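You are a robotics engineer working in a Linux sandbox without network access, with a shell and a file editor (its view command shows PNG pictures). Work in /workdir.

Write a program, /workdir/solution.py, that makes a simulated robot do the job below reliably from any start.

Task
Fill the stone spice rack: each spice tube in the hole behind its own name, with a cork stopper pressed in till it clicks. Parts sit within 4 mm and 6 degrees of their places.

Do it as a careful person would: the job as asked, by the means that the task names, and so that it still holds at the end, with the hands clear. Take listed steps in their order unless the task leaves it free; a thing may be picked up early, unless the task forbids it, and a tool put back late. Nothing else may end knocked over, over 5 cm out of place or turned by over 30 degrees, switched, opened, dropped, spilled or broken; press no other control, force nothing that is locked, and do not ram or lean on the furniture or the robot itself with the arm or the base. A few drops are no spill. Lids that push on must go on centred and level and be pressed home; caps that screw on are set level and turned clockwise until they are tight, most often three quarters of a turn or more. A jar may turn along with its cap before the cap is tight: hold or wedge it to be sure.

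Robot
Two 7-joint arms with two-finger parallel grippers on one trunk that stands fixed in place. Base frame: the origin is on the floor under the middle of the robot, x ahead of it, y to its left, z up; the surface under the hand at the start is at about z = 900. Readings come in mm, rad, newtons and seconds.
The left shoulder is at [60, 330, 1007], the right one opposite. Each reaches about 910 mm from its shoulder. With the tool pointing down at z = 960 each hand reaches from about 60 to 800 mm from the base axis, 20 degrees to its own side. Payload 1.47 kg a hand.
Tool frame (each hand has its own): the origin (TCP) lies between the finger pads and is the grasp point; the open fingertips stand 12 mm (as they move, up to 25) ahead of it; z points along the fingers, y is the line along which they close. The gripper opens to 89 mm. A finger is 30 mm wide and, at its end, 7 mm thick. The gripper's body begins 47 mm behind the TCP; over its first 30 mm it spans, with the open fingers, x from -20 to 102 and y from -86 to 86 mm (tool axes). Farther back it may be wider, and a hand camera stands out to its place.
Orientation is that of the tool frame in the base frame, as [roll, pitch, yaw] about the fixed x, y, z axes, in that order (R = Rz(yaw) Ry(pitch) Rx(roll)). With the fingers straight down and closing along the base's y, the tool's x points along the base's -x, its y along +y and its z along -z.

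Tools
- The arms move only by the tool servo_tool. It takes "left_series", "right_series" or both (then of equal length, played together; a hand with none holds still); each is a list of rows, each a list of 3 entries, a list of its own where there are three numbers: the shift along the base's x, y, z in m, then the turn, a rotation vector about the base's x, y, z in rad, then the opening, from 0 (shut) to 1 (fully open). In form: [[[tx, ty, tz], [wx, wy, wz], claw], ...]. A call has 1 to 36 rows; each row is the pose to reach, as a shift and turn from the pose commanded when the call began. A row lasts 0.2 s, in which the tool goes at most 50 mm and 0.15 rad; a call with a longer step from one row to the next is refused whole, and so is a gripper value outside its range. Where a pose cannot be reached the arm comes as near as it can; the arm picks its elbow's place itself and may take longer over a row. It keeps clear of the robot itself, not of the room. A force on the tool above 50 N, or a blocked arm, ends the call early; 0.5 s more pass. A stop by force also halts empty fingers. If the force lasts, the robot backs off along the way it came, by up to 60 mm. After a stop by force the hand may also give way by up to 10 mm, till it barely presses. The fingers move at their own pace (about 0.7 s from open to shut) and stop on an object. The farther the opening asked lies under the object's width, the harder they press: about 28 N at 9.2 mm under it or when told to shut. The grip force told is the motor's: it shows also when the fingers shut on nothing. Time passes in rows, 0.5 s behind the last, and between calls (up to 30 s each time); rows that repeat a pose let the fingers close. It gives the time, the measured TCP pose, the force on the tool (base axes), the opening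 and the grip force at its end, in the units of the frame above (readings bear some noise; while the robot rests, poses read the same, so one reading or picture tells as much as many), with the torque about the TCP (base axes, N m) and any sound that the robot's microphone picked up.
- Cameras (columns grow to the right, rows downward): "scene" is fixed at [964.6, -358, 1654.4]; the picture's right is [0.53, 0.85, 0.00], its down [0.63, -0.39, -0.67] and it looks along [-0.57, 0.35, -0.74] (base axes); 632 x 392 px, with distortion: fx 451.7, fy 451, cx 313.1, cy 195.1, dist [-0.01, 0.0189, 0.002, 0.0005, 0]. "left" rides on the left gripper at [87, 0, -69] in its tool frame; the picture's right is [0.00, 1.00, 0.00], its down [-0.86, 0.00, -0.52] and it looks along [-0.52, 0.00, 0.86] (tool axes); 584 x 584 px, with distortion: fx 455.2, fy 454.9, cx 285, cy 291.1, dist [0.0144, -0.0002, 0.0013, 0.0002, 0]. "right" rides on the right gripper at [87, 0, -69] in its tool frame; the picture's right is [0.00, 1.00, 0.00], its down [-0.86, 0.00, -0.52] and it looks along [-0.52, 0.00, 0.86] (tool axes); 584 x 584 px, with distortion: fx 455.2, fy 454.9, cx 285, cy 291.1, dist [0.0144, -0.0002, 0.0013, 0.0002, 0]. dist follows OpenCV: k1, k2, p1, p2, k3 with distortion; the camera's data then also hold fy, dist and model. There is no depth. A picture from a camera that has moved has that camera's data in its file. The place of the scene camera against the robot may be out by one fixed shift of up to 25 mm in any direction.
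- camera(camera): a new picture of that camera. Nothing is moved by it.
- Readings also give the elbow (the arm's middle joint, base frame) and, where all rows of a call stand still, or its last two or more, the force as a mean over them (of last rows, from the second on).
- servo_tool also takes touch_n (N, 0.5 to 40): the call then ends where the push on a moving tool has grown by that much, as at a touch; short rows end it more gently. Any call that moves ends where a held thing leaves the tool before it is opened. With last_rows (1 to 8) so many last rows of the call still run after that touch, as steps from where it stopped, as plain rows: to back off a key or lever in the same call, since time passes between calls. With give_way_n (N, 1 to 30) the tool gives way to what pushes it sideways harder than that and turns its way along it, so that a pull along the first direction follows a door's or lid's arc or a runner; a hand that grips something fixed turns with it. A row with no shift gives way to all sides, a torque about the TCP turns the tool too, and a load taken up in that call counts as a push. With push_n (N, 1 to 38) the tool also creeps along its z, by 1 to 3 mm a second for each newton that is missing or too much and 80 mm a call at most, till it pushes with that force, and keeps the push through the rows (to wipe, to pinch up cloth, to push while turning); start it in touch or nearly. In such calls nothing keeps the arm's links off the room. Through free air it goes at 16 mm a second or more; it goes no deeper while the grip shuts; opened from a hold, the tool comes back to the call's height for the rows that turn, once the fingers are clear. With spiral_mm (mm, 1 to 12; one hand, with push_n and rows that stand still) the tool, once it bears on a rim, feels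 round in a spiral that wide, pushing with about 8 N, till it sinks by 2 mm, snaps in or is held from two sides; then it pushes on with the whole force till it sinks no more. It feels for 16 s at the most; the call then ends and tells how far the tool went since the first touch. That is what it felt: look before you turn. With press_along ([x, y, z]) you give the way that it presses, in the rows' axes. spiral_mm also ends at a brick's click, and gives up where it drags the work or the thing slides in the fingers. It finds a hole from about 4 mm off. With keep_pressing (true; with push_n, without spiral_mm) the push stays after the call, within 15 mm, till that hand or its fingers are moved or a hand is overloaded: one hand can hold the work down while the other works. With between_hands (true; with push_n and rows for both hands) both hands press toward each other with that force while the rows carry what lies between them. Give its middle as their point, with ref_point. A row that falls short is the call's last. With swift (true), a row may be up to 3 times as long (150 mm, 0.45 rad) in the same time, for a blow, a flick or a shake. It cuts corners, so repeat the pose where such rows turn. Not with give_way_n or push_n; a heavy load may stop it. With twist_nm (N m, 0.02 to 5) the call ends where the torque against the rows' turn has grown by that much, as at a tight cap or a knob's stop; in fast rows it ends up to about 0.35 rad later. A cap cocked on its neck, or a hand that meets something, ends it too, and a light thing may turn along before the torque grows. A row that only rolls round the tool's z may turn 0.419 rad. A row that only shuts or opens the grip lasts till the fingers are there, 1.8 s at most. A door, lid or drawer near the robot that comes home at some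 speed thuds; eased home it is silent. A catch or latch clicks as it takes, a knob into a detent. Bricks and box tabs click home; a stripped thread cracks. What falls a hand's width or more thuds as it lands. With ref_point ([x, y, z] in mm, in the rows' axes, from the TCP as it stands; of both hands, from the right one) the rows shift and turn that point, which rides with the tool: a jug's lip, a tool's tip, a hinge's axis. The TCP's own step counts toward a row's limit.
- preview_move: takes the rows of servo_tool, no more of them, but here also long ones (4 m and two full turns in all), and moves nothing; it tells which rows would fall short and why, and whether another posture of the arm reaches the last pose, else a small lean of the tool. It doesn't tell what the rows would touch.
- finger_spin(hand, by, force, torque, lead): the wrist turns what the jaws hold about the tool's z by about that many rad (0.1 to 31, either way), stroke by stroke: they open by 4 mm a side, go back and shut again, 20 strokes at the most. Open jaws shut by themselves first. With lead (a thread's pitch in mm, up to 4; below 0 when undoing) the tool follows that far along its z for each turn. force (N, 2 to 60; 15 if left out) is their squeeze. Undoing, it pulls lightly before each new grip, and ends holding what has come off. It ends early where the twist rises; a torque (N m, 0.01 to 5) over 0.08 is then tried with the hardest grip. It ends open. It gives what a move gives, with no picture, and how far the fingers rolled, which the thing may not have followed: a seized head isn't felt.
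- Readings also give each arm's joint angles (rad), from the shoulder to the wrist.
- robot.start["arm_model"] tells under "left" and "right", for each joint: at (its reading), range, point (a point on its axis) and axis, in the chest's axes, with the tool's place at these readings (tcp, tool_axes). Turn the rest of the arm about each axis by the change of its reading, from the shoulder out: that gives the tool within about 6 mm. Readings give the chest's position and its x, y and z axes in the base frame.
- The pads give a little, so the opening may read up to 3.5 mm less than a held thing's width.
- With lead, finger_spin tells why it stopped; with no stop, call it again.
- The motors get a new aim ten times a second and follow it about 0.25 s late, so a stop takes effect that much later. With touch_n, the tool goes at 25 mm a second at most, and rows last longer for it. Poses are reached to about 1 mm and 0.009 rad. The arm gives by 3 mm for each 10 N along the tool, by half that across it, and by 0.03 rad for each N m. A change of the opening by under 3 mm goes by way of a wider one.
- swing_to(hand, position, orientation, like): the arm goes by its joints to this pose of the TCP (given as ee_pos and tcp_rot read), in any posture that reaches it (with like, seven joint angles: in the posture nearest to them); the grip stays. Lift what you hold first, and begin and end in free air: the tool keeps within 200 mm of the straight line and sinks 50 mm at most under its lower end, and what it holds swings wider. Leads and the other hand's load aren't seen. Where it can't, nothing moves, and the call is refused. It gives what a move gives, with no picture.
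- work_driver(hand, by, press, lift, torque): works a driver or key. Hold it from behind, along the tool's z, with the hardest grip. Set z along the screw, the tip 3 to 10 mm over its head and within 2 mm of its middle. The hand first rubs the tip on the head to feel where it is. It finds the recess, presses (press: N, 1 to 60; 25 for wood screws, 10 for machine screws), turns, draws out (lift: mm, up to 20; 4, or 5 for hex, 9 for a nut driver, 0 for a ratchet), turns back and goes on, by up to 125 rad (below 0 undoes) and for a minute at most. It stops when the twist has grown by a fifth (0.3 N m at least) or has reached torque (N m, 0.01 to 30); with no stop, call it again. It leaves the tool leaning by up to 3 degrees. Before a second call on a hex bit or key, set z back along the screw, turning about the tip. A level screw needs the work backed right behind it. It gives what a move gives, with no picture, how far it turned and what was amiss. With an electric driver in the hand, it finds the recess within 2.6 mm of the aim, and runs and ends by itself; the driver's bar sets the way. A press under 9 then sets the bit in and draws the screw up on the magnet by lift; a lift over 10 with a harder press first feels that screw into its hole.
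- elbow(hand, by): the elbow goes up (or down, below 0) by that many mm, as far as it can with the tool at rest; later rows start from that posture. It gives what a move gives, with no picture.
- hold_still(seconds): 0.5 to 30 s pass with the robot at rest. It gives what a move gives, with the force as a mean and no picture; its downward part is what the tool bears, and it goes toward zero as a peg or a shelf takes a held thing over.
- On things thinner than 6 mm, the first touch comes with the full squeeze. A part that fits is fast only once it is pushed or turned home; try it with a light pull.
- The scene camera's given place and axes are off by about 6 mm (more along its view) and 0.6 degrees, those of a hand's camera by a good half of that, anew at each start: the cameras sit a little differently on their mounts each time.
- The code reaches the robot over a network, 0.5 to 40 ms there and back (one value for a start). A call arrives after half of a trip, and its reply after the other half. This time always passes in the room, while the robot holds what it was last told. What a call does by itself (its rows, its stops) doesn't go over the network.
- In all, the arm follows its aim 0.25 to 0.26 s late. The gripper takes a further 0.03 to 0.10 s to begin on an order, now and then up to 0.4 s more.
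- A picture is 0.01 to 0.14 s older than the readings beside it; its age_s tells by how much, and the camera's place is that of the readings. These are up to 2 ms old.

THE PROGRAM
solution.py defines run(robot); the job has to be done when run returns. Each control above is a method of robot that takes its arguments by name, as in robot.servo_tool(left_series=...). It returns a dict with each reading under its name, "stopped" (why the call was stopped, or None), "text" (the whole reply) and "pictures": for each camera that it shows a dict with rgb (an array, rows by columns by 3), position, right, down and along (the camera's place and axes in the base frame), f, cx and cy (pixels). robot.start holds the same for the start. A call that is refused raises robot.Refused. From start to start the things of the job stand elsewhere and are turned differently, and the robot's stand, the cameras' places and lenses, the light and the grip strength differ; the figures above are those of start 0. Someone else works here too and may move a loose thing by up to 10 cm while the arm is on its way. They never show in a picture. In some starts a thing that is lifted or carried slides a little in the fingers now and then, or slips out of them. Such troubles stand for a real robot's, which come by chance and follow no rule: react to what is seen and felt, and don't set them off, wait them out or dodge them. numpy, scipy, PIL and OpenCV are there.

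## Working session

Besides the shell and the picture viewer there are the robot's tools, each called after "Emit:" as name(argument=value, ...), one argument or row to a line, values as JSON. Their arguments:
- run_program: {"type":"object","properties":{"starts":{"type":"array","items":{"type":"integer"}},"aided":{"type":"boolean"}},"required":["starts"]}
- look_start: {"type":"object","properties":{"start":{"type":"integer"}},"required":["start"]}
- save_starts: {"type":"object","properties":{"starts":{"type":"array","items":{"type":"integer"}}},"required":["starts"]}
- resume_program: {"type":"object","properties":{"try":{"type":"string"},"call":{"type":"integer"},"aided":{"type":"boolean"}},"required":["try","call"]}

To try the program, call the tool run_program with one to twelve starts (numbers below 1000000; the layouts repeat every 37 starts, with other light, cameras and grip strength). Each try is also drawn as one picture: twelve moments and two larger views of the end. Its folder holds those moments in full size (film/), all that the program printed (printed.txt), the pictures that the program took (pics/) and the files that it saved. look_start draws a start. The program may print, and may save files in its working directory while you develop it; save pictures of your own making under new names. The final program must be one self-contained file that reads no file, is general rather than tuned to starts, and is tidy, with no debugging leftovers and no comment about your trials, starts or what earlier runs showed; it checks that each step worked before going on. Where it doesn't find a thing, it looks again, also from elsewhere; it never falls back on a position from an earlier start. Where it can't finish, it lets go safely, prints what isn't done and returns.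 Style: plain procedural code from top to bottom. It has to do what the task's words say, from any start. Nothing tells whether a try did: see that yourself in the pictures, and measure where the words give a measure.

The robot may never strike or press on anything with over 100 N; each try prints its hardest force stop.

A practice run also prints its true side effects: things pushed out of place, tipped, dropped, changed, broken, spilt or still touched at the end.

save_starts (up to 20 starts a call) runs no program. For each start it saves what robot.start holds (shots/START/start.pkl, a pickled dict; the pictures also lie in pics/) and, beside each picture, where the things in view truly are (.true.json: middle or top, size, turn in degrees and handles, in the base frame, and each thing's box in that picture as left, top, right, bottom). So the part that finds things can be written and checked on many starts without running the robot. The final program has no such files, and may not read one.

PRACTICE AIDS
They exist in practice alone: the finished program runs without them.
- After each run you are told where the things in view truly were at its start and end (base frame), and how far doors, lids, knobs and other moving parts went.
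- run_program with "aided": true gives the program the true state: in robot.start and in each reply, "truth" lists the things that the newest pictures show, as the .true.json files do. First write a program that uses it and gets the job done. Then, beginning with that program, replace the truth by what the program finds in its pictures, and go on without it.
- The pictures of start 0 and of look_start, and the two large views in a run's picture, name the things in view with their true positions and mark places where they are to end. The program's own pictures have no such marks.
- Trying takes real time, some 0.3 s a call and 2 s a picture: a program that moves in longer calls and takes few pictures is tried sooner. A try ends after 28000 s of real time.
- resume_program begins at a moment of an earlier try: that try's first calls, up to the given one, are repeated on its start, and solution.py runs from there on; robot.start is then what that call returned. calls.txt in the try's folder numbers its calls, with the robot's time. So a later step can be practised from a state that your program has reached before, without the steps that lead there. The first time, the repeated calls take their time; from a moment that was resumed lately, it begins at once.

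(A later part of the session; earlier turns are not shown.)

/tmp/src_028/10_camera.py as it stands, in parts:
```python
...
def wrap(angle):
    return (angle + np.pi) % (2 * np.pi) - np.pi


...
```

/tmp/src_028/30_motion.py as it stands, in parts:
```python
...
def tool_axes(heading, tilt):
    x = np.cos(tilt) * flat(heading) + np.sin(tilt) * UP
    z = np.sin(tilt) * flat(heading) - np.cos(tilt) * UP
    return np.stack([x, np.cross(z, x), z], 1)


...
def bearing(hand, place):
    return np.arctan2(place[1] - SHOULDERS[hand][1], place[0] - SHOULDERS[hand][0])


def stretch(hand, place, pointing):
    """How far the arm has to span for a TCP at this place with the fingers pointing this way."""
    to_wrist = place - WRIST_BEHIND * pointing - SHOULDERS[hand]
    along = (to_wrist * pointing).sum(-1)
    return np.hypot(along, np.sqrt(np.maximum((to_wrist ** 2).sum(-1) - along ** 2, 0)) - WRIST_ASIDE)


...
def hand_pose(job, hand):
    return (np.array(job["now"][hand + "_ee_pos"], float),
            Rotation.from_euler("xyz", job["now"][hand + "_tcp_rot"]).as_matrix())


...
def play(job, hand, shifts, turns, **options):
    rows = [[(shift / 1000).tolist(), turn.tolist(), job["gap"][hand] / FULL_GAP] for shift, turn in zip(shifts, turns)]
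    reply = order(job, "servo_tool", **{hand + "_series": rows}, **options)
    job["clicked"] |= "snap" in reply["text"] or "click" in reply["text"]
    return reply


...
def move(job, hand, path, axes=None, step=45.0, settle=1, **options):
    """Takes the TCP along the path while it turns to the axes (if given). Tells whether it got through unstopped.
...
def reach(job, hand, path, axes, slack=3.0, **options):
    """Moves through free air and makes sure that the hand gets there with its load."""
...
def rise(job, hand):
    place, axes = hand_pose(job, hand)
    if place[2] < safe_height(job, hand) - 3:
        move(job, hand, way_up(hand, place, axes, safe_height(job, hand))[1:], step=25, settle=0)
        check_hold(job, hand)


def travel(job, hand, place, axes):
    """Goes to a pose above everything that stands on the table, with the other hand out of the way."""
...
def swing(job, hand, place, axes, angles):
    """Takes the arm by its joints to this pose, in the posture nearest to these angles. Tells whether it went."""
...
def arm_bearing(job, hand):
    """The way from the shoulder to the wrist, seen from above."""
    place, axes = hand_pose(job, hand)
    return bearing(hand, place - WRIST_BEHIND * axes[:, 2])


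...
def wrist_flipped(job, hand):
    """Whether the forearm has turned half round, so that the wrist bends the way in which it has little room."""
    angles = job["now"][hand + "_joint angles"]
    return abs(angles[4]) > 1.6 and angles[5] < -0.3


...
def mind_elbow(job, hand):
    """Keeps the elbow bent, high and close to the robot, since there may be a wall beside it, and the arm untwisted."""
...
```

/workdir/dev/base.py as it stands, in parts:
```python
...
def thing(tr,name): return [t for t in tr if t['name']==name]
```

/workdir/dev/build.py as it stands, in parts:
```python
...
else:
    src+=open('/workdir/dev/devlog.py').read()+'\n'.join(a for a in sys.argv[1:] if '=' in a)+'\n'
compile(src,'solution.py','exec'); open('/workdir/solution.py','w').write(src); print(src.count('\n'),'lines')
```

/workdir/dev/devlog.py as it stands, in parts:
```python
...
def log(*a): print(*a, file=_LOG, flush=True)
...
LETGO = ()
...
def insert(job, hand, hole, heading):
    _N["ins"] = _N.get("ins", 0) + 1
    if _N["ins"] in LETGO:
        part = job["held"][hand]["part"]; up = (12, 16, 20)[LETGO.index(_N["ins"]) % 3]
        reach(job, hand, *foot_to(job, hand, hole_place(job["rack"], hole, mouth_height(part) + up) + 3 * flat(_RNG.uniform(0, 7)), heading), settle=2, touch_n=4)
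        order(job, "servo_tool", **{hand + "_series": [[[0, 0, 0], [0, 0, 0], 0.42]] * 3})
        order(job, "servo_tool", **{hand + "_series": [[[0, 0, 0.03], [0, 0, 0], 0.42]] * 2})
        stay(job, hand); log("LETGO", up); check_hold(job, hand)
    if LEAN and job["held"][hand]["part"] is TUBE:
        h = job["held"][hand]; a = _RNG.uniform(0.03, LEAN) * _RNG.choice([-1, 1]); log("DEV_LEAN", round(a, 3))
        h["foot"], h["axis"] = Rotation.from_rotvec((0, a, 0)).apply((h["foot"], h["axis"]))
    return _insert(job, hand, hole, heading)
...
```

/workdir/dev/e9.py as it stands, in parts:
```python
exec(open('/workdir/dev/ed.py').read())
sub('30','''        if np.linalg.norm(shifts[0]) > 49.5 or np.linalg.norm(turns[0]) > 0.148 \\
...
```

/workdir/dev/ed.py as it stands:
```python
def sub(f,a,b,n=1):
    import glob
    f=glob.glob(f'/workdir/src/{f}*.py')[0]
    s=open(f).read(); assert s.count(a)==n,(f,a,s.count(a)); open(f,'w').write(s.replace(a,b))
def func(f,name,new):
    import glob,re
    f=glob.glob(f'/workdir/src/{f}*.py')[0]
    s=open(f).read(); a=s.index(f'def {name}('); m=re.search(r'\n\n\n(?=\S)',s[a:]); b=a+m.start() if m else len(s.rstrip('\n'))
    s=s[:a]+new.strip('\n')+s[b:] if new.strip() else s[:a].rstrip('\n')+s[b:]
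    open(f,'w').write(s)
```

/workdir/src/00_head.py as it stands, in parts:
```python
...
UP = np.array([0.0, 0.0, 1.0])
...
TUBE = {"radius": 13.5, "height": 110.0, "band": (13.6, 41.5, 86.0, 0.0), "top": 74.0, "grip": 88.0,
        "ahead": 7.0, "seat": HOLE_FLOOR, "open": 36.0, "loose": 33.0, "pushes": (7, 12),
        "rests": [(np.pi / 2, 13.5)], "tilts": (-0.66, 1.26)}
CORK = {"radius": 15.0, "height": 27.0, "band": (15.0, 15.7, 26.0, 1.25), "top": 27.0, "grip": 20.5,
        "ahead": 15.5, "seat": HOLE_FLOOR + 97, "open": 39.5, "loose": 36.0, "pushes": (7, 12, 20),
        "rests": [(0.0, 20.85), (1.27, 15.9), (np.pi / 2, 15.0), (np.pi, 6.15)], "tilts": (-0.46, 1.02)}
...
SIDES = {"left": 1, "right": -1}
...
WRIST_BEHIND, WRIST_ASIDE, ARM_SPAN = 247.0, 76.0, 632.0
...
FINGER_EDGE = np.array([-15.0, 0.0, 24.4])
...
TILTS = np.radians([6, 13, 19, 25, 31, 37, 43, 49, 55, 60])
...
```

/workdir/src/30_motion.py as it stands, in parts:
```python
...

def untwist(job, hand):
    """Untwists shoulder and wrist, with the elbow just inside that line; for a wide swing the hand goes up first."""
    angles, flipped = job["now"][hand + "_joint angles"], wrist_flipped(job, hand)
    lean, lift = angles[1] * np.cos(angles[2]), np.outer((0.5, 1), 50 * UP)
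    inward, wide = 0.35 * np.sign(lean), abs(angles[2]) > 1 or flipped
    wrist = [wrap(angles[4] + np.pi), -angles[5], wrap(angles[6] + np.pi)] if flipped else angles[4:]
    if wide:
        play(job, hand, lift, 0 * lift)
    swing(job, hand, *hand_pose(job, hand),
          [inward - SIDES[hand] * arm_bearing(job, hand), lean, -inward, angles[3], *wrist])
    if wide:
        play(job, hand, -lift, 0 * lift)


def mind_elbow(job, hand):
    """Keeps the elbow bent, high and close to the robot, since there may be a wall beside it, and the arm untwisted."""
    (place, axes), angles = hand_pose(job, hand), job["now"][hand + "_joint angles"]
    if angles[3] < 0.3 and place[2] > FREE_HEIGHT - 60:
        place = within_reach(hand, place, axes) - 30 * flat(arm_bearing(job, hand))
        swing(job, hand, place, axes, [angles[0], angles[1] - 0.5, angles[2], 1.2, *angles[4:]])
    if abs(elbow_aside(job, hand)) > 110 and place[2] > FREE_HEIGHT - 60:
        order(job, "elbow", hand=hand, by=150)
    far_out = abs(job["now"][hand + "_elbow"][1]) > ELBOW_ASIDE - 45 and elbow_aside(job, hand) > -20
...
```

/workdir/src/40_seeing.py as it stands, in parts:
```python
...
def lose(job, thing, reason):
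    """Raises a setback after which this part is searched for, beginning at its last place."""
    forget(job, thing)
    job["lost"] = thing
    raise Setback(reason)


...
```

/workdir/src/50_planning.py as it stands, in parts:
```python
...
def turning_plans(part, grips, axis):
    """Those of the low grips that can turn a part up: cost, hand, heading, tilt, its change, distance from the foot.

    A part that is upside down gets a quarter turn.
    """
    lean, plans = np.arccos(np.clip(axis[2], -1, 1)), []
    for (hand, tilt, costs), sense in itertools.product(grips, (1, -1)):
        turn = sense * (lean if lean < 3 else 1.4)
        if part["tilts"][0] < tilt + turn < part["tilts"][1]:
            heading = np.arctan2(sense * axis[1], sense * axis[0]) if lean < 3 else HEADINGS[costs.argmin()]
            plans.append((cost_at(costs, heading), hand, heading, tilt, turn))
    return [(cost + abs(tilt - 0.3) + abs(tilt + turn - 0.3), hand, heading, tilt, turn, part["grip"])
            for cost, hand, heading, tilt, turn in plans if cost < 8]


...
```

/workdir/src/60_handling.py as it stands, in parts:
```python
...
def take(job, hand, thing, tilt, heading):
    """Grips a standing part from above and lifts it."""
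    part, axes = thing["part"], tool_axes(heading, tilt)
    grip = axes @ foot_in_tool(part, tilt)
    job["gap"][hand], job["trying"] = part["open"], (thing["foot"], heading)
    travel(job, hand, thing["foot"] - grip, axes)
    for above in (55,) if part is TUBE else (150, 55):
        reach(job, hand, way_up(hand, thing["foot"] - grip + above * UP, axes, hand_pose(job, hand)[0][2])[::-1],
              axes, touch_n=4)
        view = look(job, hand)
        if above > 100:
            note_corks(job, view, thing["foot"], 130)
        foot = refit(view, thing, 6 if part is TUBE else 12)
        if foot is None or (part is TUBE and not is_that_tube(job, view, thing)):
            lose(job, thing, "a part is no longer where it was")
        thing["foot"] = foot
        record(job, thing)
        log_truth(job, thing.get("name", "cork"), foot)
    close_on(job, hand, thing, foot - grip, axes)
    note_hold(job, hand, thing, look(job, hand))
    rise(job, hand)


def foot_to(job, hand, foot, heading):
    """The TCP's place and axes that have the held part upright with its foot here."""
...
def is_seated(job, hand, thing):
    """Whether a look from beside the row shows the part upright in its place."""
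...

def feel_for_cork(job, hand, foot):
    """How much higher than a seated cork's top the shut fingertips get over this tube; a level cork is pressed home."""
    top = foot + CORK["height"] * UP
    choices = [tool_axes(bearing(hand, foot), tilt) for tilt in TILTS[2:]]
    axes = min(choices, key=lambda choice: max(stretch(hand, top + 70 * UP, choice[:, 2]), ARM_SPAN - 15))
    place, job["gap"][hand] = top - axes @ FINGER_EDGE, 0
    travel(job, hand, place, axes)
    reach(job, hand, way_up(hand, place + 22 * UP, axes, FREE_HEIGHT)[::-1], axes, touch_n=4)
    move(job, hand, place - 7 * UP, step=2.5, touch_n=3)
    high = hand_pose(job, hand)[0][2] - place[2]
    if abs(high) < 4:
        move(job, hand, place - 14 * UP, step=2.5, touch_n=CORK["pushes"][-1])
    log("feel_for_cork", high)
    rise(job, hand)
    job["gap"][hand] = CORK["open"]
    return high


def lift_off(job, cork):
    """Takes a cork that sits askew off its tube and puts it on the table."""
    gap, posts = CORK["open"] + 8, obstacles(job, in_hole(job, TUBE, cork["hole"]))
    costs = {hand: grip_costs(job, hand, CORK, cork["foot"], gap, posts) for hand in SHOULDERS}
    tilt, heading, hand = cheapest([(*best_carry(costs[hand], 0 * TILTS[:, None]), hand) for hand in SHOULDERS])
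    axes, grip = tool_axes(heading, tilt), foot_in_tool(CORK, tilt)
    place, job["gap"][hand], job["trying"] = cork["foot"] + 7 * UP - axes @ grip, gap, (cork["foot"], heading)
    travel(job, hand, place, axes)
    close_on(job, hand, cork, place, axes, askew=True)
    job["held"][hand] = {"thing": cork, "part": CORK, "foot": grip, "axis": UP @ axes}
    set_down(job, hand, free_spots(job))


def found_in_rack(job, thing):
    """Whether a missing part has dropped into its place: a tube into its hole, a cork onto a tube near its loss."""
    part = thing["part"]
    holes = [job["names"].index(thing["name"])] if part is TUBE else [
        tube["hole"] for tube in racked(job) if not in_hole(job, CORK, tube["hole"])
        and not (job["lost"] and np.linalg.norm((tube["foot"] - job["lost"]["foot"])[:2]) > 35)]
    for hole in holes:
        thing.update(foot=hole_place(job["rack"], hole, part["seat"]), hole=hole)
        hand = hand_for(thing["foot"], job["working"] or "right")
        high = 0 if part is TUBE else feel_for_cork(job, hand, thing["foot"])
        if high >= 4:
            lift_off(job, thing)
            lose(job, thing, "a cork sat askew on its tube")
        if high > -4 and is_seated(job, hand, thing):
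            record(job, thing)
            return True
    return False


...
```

```bash
cd /workdir && python - <<'E'
exec(open('dev/ed.py').read())
func('30','untwist','''
def untwist(job, hand):
    """Untwists shoulder and wrist, with the elbow just inside that line.

    For a wide swing the hand goes up first, and a flipped wrist is straightened somewhat, so that it swings less.
    """
    angles, flipped = job["now"][hand + "_joint angles"], wrist_flipped(job, hand)
    wide, straighter = abs(angles[2]) > 1 or flipped, flipped * max(-angles[5] - 0.5, 0) / 1.5
    shares = np.linspace(0, 1, int(straighter / 0.14) + 3)[1:, None]
    lift, turn = shares * 50 * UP, shares * straighter * hand_pose(job, hand)[1][:, 1]
    if wide:
        play(job, hand, lift, turn)
    angles = job["now"][hand + "_joint angles"] if flipped else angles
    lean = angles[1] * np.cos(angles[2])
    inward = 0.35 * np.sign(lean)
    wrist = [wrap(angles[4] + np.pi), -angles[5], wrap(angles[6] + np.pi)] if abs(angles[4]) > 1.6 and flipped \\
        else angles[4:]
    swing(job, hand, *hand_pose(job, hand),
          [inward - SIDES[hand] * arm_bearing(job, hand), lean, -inward, angles[3], *wrist])
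    if wide:
        play(job, hand, -lift, -turn)
''')
sub('30','''    wrist = [wrap(angles[4] + np.pi), -angles[5], wrap(angles[6] + np.pi)] if abs(angles[4]) > 1.6 and flipped \\
        else angles[4:]
''','''    wrist = [wrap(angles[4] + np.pi), -angles[5], wrap(angles[6] + np.pi)] if flipped else angles[4:]
''')
sub('30','''    rise(job, hand)
    (start, before), goal''','''    rise(job, hand)
    if wrist_flipped(job, hand):
        mind_elbow(job, hand)
    (start, before), goal''')
sub('50','''    A part that is upside down gets a quarter turn.
''','''    A part that is upside down gets a quarter turn; a cork that lies level is turned until it will settle upright.
''')
sub('50','''        turn = sense * (lean if lean < 3 else 1.4)''','''        turn = sense * (1.4 if lean > 3 else lean if part is TUBE else min(lean, 1.27))''')
func('60','lift_off','')
func('60','feel_for_cork','''
def press_cork(job, hand, foot):
    """Feels with the shut fingertips whether a cork sits on the tube here, and presses it home. Tells if one does."""
    top = foot + CORK["height"] * UP
    choices = [tool_axes(bearing(hand, foot), tilt) for tilt in TILTS[2:]]
    axes = min(choices, key=lambda choice: max(stretch(hand, top + 70 * UP, choice[:, 2]), ARM_SPAN - 15))
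    place, job["gap"][hand] = top - axes @ FINGER_EDGE, 0
    travel(job, hand, place, axes)
    for force in (7, 7, 12, 12, 20, 20):
        reach(job, hand, place + 22 * UP, axes, step=10, touch_n=4)
        move(job, hand, place - 10 * UP, step=2.5, touch_n=force)
        high = hand_pose(job, hand)[0][2] - place[2]
        log("press_cork", force, high)
        if high < -4 or (high < 2.5 and force > 7):
            break
    rise(job, hand)
    job["gap"][hand] = CORK["open"]
    return abs(high) < 4
''')
sub('60','''        high = 0 if part is TUBE else feel_for_cork(job, hand, thing["foot"])
        if high >= 4:
            lift_off(job, thing)
            lose(job, thing, "a cork sat askew on its tube")
        if high > -4 and is_seated(job, hand, thing):
''','''        if (part is TUBE or press_cork(job, hand, thing["foot"])) and is_seated(job, hand, thing):
''')
sub('60','(7, 7, 12, 12, 20, 20)','(7, 12, 12, 20, 20, 20)')
s=open('dev/devlog.py').read()
s=s.replace('up = (12, 16, 20)[LETGO.index(_N["ins"]) % 3]','up = (20, 16, 18)[LETGO.index(_N["ins"]) % 3]')
open('dev/devlog.py','w').write(s)
E
cat dev/flip_run.py | head -40; grep -n "def press_cork" -B3 -A40 src/60_handling.py | head -70
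```

```text
def run(robot):
    job = {"robot": robot, "now": dict(robot.start), "working": "left", "clicked": False,
           "gap": dict.fromkeys(SHOULDERS, 36.0), "held": dict.fromkeys(SHOULDERS)}
    _sw = robot.swing_to
    def sw(**k):
        try: return _sw(**k)
        except robot.Refused as e: log("REFUSED", e); raise
    robot.swing_to = sw
    for hand in ("right", "left"):
        unfold(job, hand)
    for up in (30, 34, 40, 50, 28, 32):
        log("CASE", up)
        try:
            p, axes = np.array((514, -107.5, 1169.4)), tool_axes(*np.radians((-47.5, 12.8)))
            travel(job, "left", p, axes)
            swing(job, "left", p, axes, [0.83, 0.5, -0.13, 0.84, 0.09, 1.58, -0.09])
            log("PUSH")
            move(job, "left", hand_pose(job, "left")[0] + up * UP); stay(job, "left")
            travel(job, "left", np.array([635, -25, 1240.0]), tool_axes(*np.radians((-32, 31))))
            log("DONE")
        except Setback as e: log("SETBACK", e)
237-    return lean < 0.1
238-
239-
240:def press_cork(job, hand, foot):
241-    """Feels with the shut fingertips whether a cork sits on the tube here, and presses it home. Tells if one does."""
242-    top = foot + CORK["height"] * UP
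243-    choices = [tool_axes(bearing(hand, foot), tilt) for tilt in TILTS[2:]]
244-    axes = min(choices, key=lambda choice: max(stretch(hand, top + 70 * UP, choice[:, 2]), ARM_SPAN - 15))
245-    place, job["gap"][hand] = top - axes @ FINGER_EDGE, 0
246-    travel(job, hand, place, axes)
247-    for force in (7, 12, 12, 20, 20, 20):
248-        reach(job, hand, place + 22 * UP, axes, step=10, touch_n=4)
249-        move(job, hand, place - 10 * UP, step=2.5, touch_n=force)
250-        high = hand_pose(job, hand)[0][2] - place[2]
251-        log("press_cork", force, high)
252-        if high < -4 or (high < 2.5 and force > 7):
253-            break
254-    rise(job, hand)
255-    job["gap"][hand] = CORK["open"]
256-    return abs(high) < 4
257-
258-
259-def found_in_rack(job, thing):
260-    """Whether a missing part has dropped into its place: a tube into its hole, a cork onto a tube near its loss."""
261-    part = thing["part"]
262-    holes = [job["names"].index(thing["name"])] if part is TUBE else [
263-        tube["hole"] for tube in racked(job) if not in_hole(job, CORK, tube["hole"])
264-        and not (job["lost"] and np.linalg.norm((tube["foot"] - job["lost"]["foot"])[:2]) > 35)]
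265-    for hole in holes:
266-        thing.update(foot=hole_place(job["rack"], hole, part["seat"]), hole=hole)
267-        hand = hand_for(thing["foot"], job["working"] or "right")
268-        if (part is TUBE or press_cork(job, hand, thing["foot"])) and is_seated(job, hand, thing):
269-            record(job, thing)
270-            return True
271-    return False
272-
273-
274-def recover(job, thing):
275-    """Searches for a part that is missing and stands it up if it has fallen."""
276-    part, name = thing["part"], thing.get("name")
277-    if name not in job["lying"] and found_in_rack(job, thing):
278-        return
279-    last_place = job["lost"]["foot"] if job["lost"] else at_height(job["rack"], TABLE)
280-    thing.update(foot=job["lying"].pop(name, [last_place])[0], hole=None)
```

```bash
cd /workdir; ls; ls dev src; wc -l src/*; cat dev/build.py; cat dev/flip_run.py
```

```text
dev
pics
runs
shots
solution.py
src
start0
dev:
base.py
build.py
colours.pkl
crop.py
devlog.py
dropexp.py
e1.py
e2.py
e3.py
e4.py
e5.py
e6.py
e7.py
e8.py
e9.py
ed.py
elbow_run.py
ev.sh
flip_run.py
geo.py
lib.py
m_left_0.jpg
m_left_12.jpg
m_left_24.jpg
m_left_36.jpg
m_right_0.jpg
m_right_12.jpg
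m_right_24.jpg
m_right_36.jpg
m_scene_0.jpg
m_scene_12.jpg
m_scene_24.jpg
m_scene_36.jpg
mont.py
mounts.pkl
sh.sh
sheet.py
t1.py
t10.py
t11.py
t12.py
t13.py
t14.py
t15.py
t16.py
t17.py
t18.py
t19.py
t2.py
t20.py
t21.py
t22.py
t23.py
t24.py
t25.py
t26.py
t27.py
t28.py
t29.py
t3.py
t30.py
t31.py
t32.py
t33.py
t34.py
t35.py
t36.py
t37.py
t38.py
t39.py
t4.py
t5.py
t6.py
t7.py
t8.py
t9.py
tr.py
v.jpg
v2.jpg

src:
00_head.py
10_camera.py
15_shapes.py
20_rack.py
30_motion.py
40_seeing.py
45_fallen.py
50_planning.py
60_handling.py
70_job.py
   91 src/00_head.py
  134 src/10_camera.py
  108 src/15_shapes.py
  149 src/20_rack.py
  247 src/30_motion.py
  435 src/40_seeing.py
  144 src/45_fallen.py
  280 src/50_planning.py
  297 src/60_handling.py
  100 src/70_job.py
 1985 total
import sys,glob,re
src='\n\n'.join(open(f).read().rstrip('\n')+'\n' for f in sorted(glob.glob('/workdir/src/*.py')))
if 'final' in sys.argv:
    src='\n'.join(l for l in src.split('\n') if not re.match(r'\s*log(_\w+)?\(',l)).replace(' + DEV_MISS()','')
else:
    src+=open('/workdir/dev/devlog.py').read()+'\n'.join(a for a in sys.argv[1:] if '=' in a)+'\n'
compile(src,'solution.py','exec'); open('/workdir/solution.py','w').write(src); print(src.count('\n'),'lines')
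def run(robot):
    job = {"robot": robot, "now": dict(robot.start), "working": "left", "clicked": False,
           "gap": dict.fromkeys(SHOULDERS, 36.0), "held": dict.fromkeys(SHOULDERS)}
    _sw = robot.swing_to
    def sw(**k):
        try: return _sw(**k)
        except robot.Refused as e: log("REFUSED", e); raise
    robot.swing_to = sw
    for hand in ("right", "left"):
        unfold(job, hand)
    for up in (30, 34, 40, 50, 28, 32):
        log("CASE", up)
        try:
            p, axes = np.array((514, -107.5, 1169.4)), tool_axes(*np.radians((-47.5, 12.8)))
            travel(job, "left", p, axes)
            swing(job, "left", p, axes, [0.83, 0.5, -0.13, 0.84, 0.09, 1.58, -0.09])
            log("PUSH")
            move(job, "left", hand_pose(job, "left")[0] + up * UP); stay(job, "left")
            travel(job, "left", np.array([635, -25, 1240.0]), tool_axes(*np.radians((-32, 31))))
            log("DONE")
        except Setback as e: log("SETBACK", e)
```

```bash
cd /workdir; cat src/00_head.py src/30_motion.py
```

```text
"""Fills the stone spice rack: each tube into the hole behind its name, then a cork pressed into each tube.

Lengths are in mm, angles in rad, places in the robot's base frame. The hands work leaning away from
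the robot with their cameras on top: that gives them more reach, and the cameras look straight down.
A hand's attitude is a heading (the way it points, seen from above) and a tilt (from straight down).
"""
import itertools

import cv2
import numpy as np
from scipy.ndimage import gaussian_filter1d
from scipy.optimize import least_squares, linear_sum_assignment
from scipy.spatial.transform import Rotation

UP = np.array([0.0, 0.0, 1.0])
TABLE = 900.0

# The rack, in its own frame.
LABELS = {"cinnamon": (150, 90, 35), "cloves": (220, 40, 35), "star anise": (125, 60, 160),
          "cardamom": (55, 140, 75), "orange peel": (245, 125, 45), "allspice": (50, 110, 190),
          "ginger": (245, 205, 70)}
# How the tubes look in light that gives the table this colour: the label on the side, and the spice from above.
WOOD = (220, 143, 87)
LOOKS = {"cinnamon": [(95, 50, 15), (125, 75, 55)], "cloves": [(130, 35, 20), (80, 60, 45)],
         "star anise": [(70, 25, 75), (100, 65, 50)], "cardamom": [(40, 70, 25), (125, 125, 70)],
         "orange peel": [(135, 60, 10), (195, 110, 55)], "allspice": [(35, 55, 90), (85, 70, 55)],
         "ginger": [(145, 105, 10), (165, 135, 80)]}
RACK_HALF = np.array([157.5, 37.5])
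RACK_TOP = TABLE + 38
PITCH = 43.0
HOLES = np.array([(PITCH * k, 14.2) for k in range(-3, 4)])
HOLE_RADIUS = 14.3
HOLE_FLOOR = TABLE + 8
STRIP = (-34.8, -6.1)
LABEL_HALF = 20.0
# Discs that cover the rack as seen from above: x, y, radius.
RACK_DISCS = [(x, 0, 41.5) for x in np.linspace(-117, 117, 8)] + [
    (i * x, j * y, radius) for x, y, radius in ((139, 19, 20), (152, 32, 7)) for i in (1, -1) for j in (1, -1)]

# The parts. band: radius, lower and upper height and top bevel of what shows best (a tube's label, a cork's head).
# top: the height of the surface that shows from above (the spice, the cork's top).
# grip: the height at which the tool's axis crosses the part's; ahead: how far that lies ahead of the TCP.
# seat: the height of the part's foot when it is in place. open, loose: finger gaps to take it and to let go.
# pushes: the forces (N) with which it is pushed home, the gentlest first.
# rests: how it may lie after a fall, as the lean of its axis and the height of its band's middle.
# tilts: the range of the hand's tilt in which it can be stood on the table.
TUBE = {"radius": 13.5, "height": 110.0, "band": (13.6, 41.5, 86.0, 0.0), "top": 74.0, "grip": 88.0,
        "ahead": 7.0, "seat": HOLE_FLOOR, "open": 36.0, "loose": 33.0, "pushes": (7, 12),
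        "rests": [(np.pi / 2, 13.5)], "tilts": (-0.66, 1.26)}
CORK = {"radius": 15.0, "height": 27.0, "band": (15.0, 15.7, 26.0, 1.25), "top": 27.0, "grip": 20.5,
        "ahead": 15.5, "seat": HOLE_FLOOR + 97, "open": 39.5, "loose": 36.0, "pushes": (7, 12, 20),
        "rests": [(0.0, 20.85), (1.27, 15.9), (np.pi / 2, 15.0), (np.pi, 6.15)], "tilts": (-0.46, 1.02)}
CARRIER_TOP = TABLE + 30
POT_RADIUS, POT_TOP, POT_HANDLE = 118.0, TABLE + 150, 45.0
PLANT_RADIUS, PLANT_TOP = 100.0, TABLE + 240

# The robot.
SIDES = {"left": 1, "right": -1}
SHOULDERS = {"left": np.array([60.0, 330.0, 1007.0]), "right": np.array([60.0, -330.0, 1007.0])}
WRIST_BEHIND, WRIST_ASIDE, ARM_SPAN = 247.0, 76.0, 632.0
PARKING = {"left": np.array([480.0, 340.0, 1200.0]), "right": np.array([480.0, -450.0, 1200.0])}
ELBOW_ASIDE = 410.0
FULL_GAP = 89.0
FINGER_EDGE = np.array([-15.0, 0.0, 24.4])
CAMERA_AT = np.array([87.0, 0.0, -69.0])
CAMERA_AXES = np.array([[0, -0.8556, -0.5176], [1, 0, 0], [0, -0.5176, 0.8556]])
LOOK_TILT = np.radians(31)
HAND_BOXES = [((-28, -55, -80), (28, 55, -47)), ((-38, -55, -160), (38, 55, -80)),
              ((-60, -40, -125), (-28, 40, -85)), ((28, -30, -110), (110, 30, -58)),
              ((-48, -48, -300), (48, 48, -160)), ((-128, -92, -295), (-48, 92, -198))]
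FREE_HEIGHT = TABLE + 190
CARRY_HEIGHT = TABLE + 240
SURVEY_HEIGHT = TABLE + 340
TILTS = np.radians([6, 13, 19, 25, 31, 37, 43, 49, 55, 60])
HEADINGS = np.radians(np.arange(-150, 151, 4))

# When to give up: steps in all, and setbacks in a row.
MOST_STEPS, MOST_SETBACKS = 70, 6


class Setback(Exception):
    """A step did not work out; the program looks again and goes on from what it finds."""


def finger_boxes(gap):
    """One finger with its links as boxes in the tool frame."""
    inner, tip = gap / 2, np.sqrt(55.0 ** 2 - (gap / 2 - 9) ** 2) - 29.9
    return [((-15, inner, tip - 8), (15, inner + 7, tip)),
            ((-16, inner, tip - 48), (16, inner + 13.5, tip - 8)),
            ((-19, inner, tip - 62), (19, inner + 32, tip - 42)),
            ((-12, inner + 10, tip - 85), (12, 60 + 0.6 * inner, tip - 55))]
# ---------------------------------------------------------------- moving


def tool_axes(heading, tilt):
    x = np.cos(tilt) * flat(heading) + np.sin(tilt) * UP
    z = np.sin(tilt) * flat(heading) - np.cos(tilt) * UP
    return np.stack([x, np.cross(z, x), z], 1)


def attitude(axes):
    """Heading and tilt of these tool axes."""
    return np.arctan2(axes[0, 1], -axes[1, 1]), np.arctan2(axes[2, 0], -axes[2, 2])


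def other_hand(hand):
    return "left" if hand == "right" else "right"


def hand_for(place, usual="right"):
    """The hand on the side of this place; near the middle, the usual one."""
    return usual if abs(place[1]) < 130 else "left" if place[1] > 0 else "right"


def bearing(hand, place):
    return np.arctan2(place[1] - SHOULDERS[hand][1], place[0] - SHOULDERS[hand][0])


def stretch(hand, place, pointing):
    """How far the arm has to span for a TCP at this place with the fingers pointing this way."""
    to_wrist = place - WRIST_BEHIND * pointing - SHOULDERS[hand]
    along = (to_wrist * pointing).sum(-1)
    return np.hypot(along, np.sqrt(np.maximum((to_wrist ** 2).sum(-1) - along ** 2, 0)) - WRIST_ASIDE)


def within_reach(hand, place, axes):
    """The place, drawn toward the shoulder as far as the arm's span requires."""
    for _ in range(200):
        if stretch(hand, place, axes[:, 2]) <= ARM_SPAN:
            break
        place = place - 3 * flat(bearing(hand, place - WRIST_BEHIND * axes[:, 2]))
    return place


def order(job, control, **arguments):
    reply = getattr(job["robot"], control)(**arguments)
    job["now"].update(reply)
    log_reply(job, control, arguments, reply)
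    return reply


def hand_pose(job, hand):
    return (np.array(job["now"][hand + "_ee_pos"], float),
            Rotation.from_euler("xyz", job["now"][hand + "_tcp_rot"]).as_matrix())


def finger_gap(job, hand):
    return job["now"][hand + "_finger_gap"]


def play(job, hand, shifts, turns, **options):
    rows = [[(shift / 1000).tolist(), turn.tolist(), job["gap"][hand] / FULL_GAP] for shift, turn in zip(shifts, turns)]
    reply = order(job, "servo_tool", **{hand + "_series": rows}, **options)
    job["clicked"] |= "snap" in reply["text"] or "click" in reply["text"]
    return reply


def stay(job, hand, rows=1, **options):
    return play(job, hand, np.zeros((rows, 3)), np.zeros((rows, 3)), **options)


def set_gap(job, hand, gap):
    job["gap"][hand] = gap
    stay(job, hand)


def move(job, hand, path, axes=None, step=45.0, settle=1, **options):
    """Takes the TCP along the path while it turns to the axes (if given). Tells whether it got through unstopped.

    A long way is gone in stages, so that the elbow can be brought in before it swings out far.
    """
    place, now = hand_pose(job, hand)
    corners = np.vstack([place, path])
    distances = np.r_[0, np.cumsum(np.linalg.norm(np.diff(corners, axis=0), axis=1) + 1e-6)]
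    first, last = np.array(attitude(now)), np.array(attitude(now if axes is None else axes))
    count = int(max(distances[-1] / step, np.linalg.norm(last - first) / 0.125)) + 1
    stride = (distances[-1] + 150 * np.linalg.norm(last - first)) / count
    done = 0
    while done < count:
        if done:
            mind_elbow(job, hand)
        room = max(0.75 * (ELBOW_ASIDE - abs(job["now"][hand + "_elbow"][1])), 45)
        upto = min(done + int(np.clip(round(room / stride), 1, 24)), count)
        shares = np.minimum(np.arange(done + 1, upto + 1 + settle * (upto == count)) / count, 1)
        place, now = hand_pose(job, hand)
        shifts = np.stack([np.interp(shares * distances[-1], distances, line) for line in corners.T], 1) - place
        turns = np.array([Rotation.from_matrix(tool_axes(*(first + share * (last - first))) @ now.T).as_rotvec()
                          for share in shares]) * (axes is not None)
        lead_in = int(max(np.linalg.norm(shifts[0]) / 48, np.linalg.norm(turns[0]) / 0.14)) + 2
        shifts, turns = (np.vstack([np.linspace(0, rows[0], lead_in)[1:-1], rows]) for rows in (shifts, turns))
        if play(job, hand, shifts, turns, **options)["stopped"]:
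            return False
        done = upto
    return True


def is_at(job, hand, place, axes, slack):
    now_place, now_axes = hand_pose(job, hand)
    return (np.linalg.norm(now_place - place) < slack
            and Rotation.from_matrix(now_axes @ axes.T).magnitude() < 0.01 * slack)


def check_hold(job, hand):
    """Raises a setback if the hand has lost what it held."""
    held = job["held"][hand]
    if held and finger_gap(job, hand) < 2 * held["part"]["radius"] - 6:
        held["thing"]["foot"] = hand_pose(job, hand)[0]
        job["held"][hand] = None
        lose(job, held["thing"], "a part slipped out of the fingers")


def reach(job, hand, path, axes, slack=3.0, **options):
    """Moves through free air and makes sure that the hand gets there with its load."""
    path = np.atleast_2d(path)
    for _ in range(3):
        move(job, hand, path, axes, **options)
        check_hold(job, hand)
        if is_at(job, hand, path[-1], axes, slack):
            return
        if np.linalg.norm(job["now"][hand + "_ft_force"]) > 4 or "blocked" in str(job["now"]["stopped"]):
            break
        mind_elbow(job, hand)
        path = path[min(np.argmin(np.linalg.norm(path - hand_pose(job, hand)[0], axis=1)) + 1, len(path) - 1):]
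    raise Setback(f"the {hand} hand was held up on its way")


def way_up(hand, place, axes, height):
    """The path from a place straight up to a height; it bends toward the shoulder where the arm's reach ends."""
    return np.array([within_reach(hand, at_height(place, z), axes)
                     for z in np.linspace(place[2], max(height, place[2]), 9)])


def safe_height(job, hand):
    held = job["held"][hand]
    return CARRY_HEIGHT if held and held["part"] is TUBE else FREE_HEIGHT


def rise(job, hand):
    place, axes = hand_pose(job, hand)
    if place[2] < safe_height(job, hand) - 3:
        move(job, hand, way_up(hand, place, axes, safe_height(job, hand))[1:], step=25, settle=0)
        check_hold(job, hand)


def travel(job, hand, place, axes):
    """Goes to a pose above everything that stands on the table, with the other hand out of the way."""
    if job["working"] == other_hand(hand):
        park(job, other_hand(hand))
    job["working"] = hand
    rise(job, hand)
    if wrist_flipped(job, hand):
        mind_elbow(job, hand)
    (start, before), goal = hand_pose(job, hand), at_height(place, max(place[2], safe_height(job, hand)))
    goal = within_reach(hand, goal, axes)
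    for share in (0.25, 0.5, 0.75):
        between = start + share * (goal - start)
        turned = tool_axes(*np.average([attitude(before), attitude(axes)], 0, (1 - share, share)))
        if stretch(hand, between, turned[:, 2]) > ARM_SPAN + 3:
            move(job, hand, within_reach(hand, between, turned), turned, settle=0)
    reach(job, hand, goal, axes, 5.0)
    mind_elbow(job, hand)


def swing(job, hand, place, axes, angles):
    """Takes the arm by its joints to this pose, in the posture nearest to these angles. Tells whether it went."""
    try:
        order(job, "swing_to", hand=hand, position=place.tolist(), like=list(map(float, angles)),
              orientation=Rotation.from_matrix(axes).as_euler("xyz").tolist())
    except job["robot"].Refused:
        return False
    return True


def arm_bearing(job, hand):
    """The way from the shoulder to the wrist, seen from above."""
    place, axes = hand_pose(job, hand)
    return bearing(hand, place - WRIST_BEHIND * axes[:, 2])


def elbow_aside(job, hand):
    """How far the elbow has swung outward from over the line from shoulder to wrist."""
    outward = flat(arm_bearing(job, hand) + SIDES[hand] * np.pi / 2)
    return (job["now"][hand + "_elbow"] - SHOULDERS[hand]) @ outward


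def wrist_flipped(job, hand):
    """Whether the forearm has turned half round, so that the wrist bends the way in which it has little room."""
    angles = job["now"][hand + "_joint angles"]
    return abs(angles[4]) > 1.6 and angles[5] < -0.3


def untwist(job, hand):
    """Untwists shoulder and wrist, with the elbow just inside that line.

    For a wide swing the hand goes up first, and a flipped wrist is straightened somewhat, so that it swings less.
    """
    angles, flipped = job["now"][hand + "_joint angles"], wrist_flipped(job, hand)
    wide, straighter = abs(angles[2]) > 1 or flipped, flipped * max(-angles[5] - 0.5, 0) / 1.5
    shares = np.linspace(0, 1, int(straighter / 0.14) + 3)[1:, None]
    lift, turn = shares * 50 * UP, shares * straighter * hand_pose(job, hand)[1][:, 1]
    if wide:
        play(job, hand, lift, turn)
    angles = job["now"][hand + "_joint angles"] if flipped else angles
    lean = angles[1] * np.cos(angles[2])
    inward = 0.35 * np.sign(lean)
    wrist = [wrap(angles[4] + np.pi), -angles[5], wrap(angles[6] + np.pi)] if flipped else angles[4:]
    swing(job, hand, *hand_pose(job, hand),
          [inward - SIDES[hand] * arm_bearing(job, hand), lean, -inward, angles[3], *wrist])
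    if wide:
        play(job, hand, -lift, -turn)


def mind_elbow(job, hand):
    """Keeps the elbow bent, high and close to the robot, since there may be a wall beside it, and the arm untwisted."""
    (place, axes), angles = hand_pose(job, hand), job["now"][hand + "_joint angles"]
    if angles[3] < 0.3 and place[2] > FREE_HEIGHT - 60:
        place = within_reach(hand, place, axes) - 30 * flat(arm_bearing(job, hand))
        swing(job, hand, place, axes, [angles[0], angles[1] - 0.5, angles[2], 1.2, *angles[4:]])
    if abs(elbow_aside(job, hand)) > 110 and place[2] > FREE_HEIGHT - 60:
        order(job, "elbow", hand=hand, by=150)
    far_out = abs(job["now"][hand + "_elbow"][1]) > ELBOW_ASIDE - 45 and elbow_aside(job, hand) > -20
    twisted = abs(job["now"][hand + "_joint angles"][2]) > 1 or wrist_flipped(job, hand)
    if (far_out or twisted) and place[2] > safe_height(job, hand) - 15 \
            and stretch(hand, place + 50 * UP, axes[:, 2]) < ARM_SPAN - 25:
        untwist(job, hand)


def park(job, hand):
    job["working"] = None
    rise(job, hand)
    move(job, hand, PARKING[hand], tool_axes(0, held_tilt(job, hand)), settle=0)


def unfold(job, hand):
    """Swings the arm to its parking place, elbow up and camera on top."""
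    if not swing(job, hand, PARKING[hand], tool_axes(0, LOOK_TILT), [0, -0.7, 0, 2.1, 0, 1.4, 0]):
        park(job, hand)
    mind_elbow(job, hand)
```

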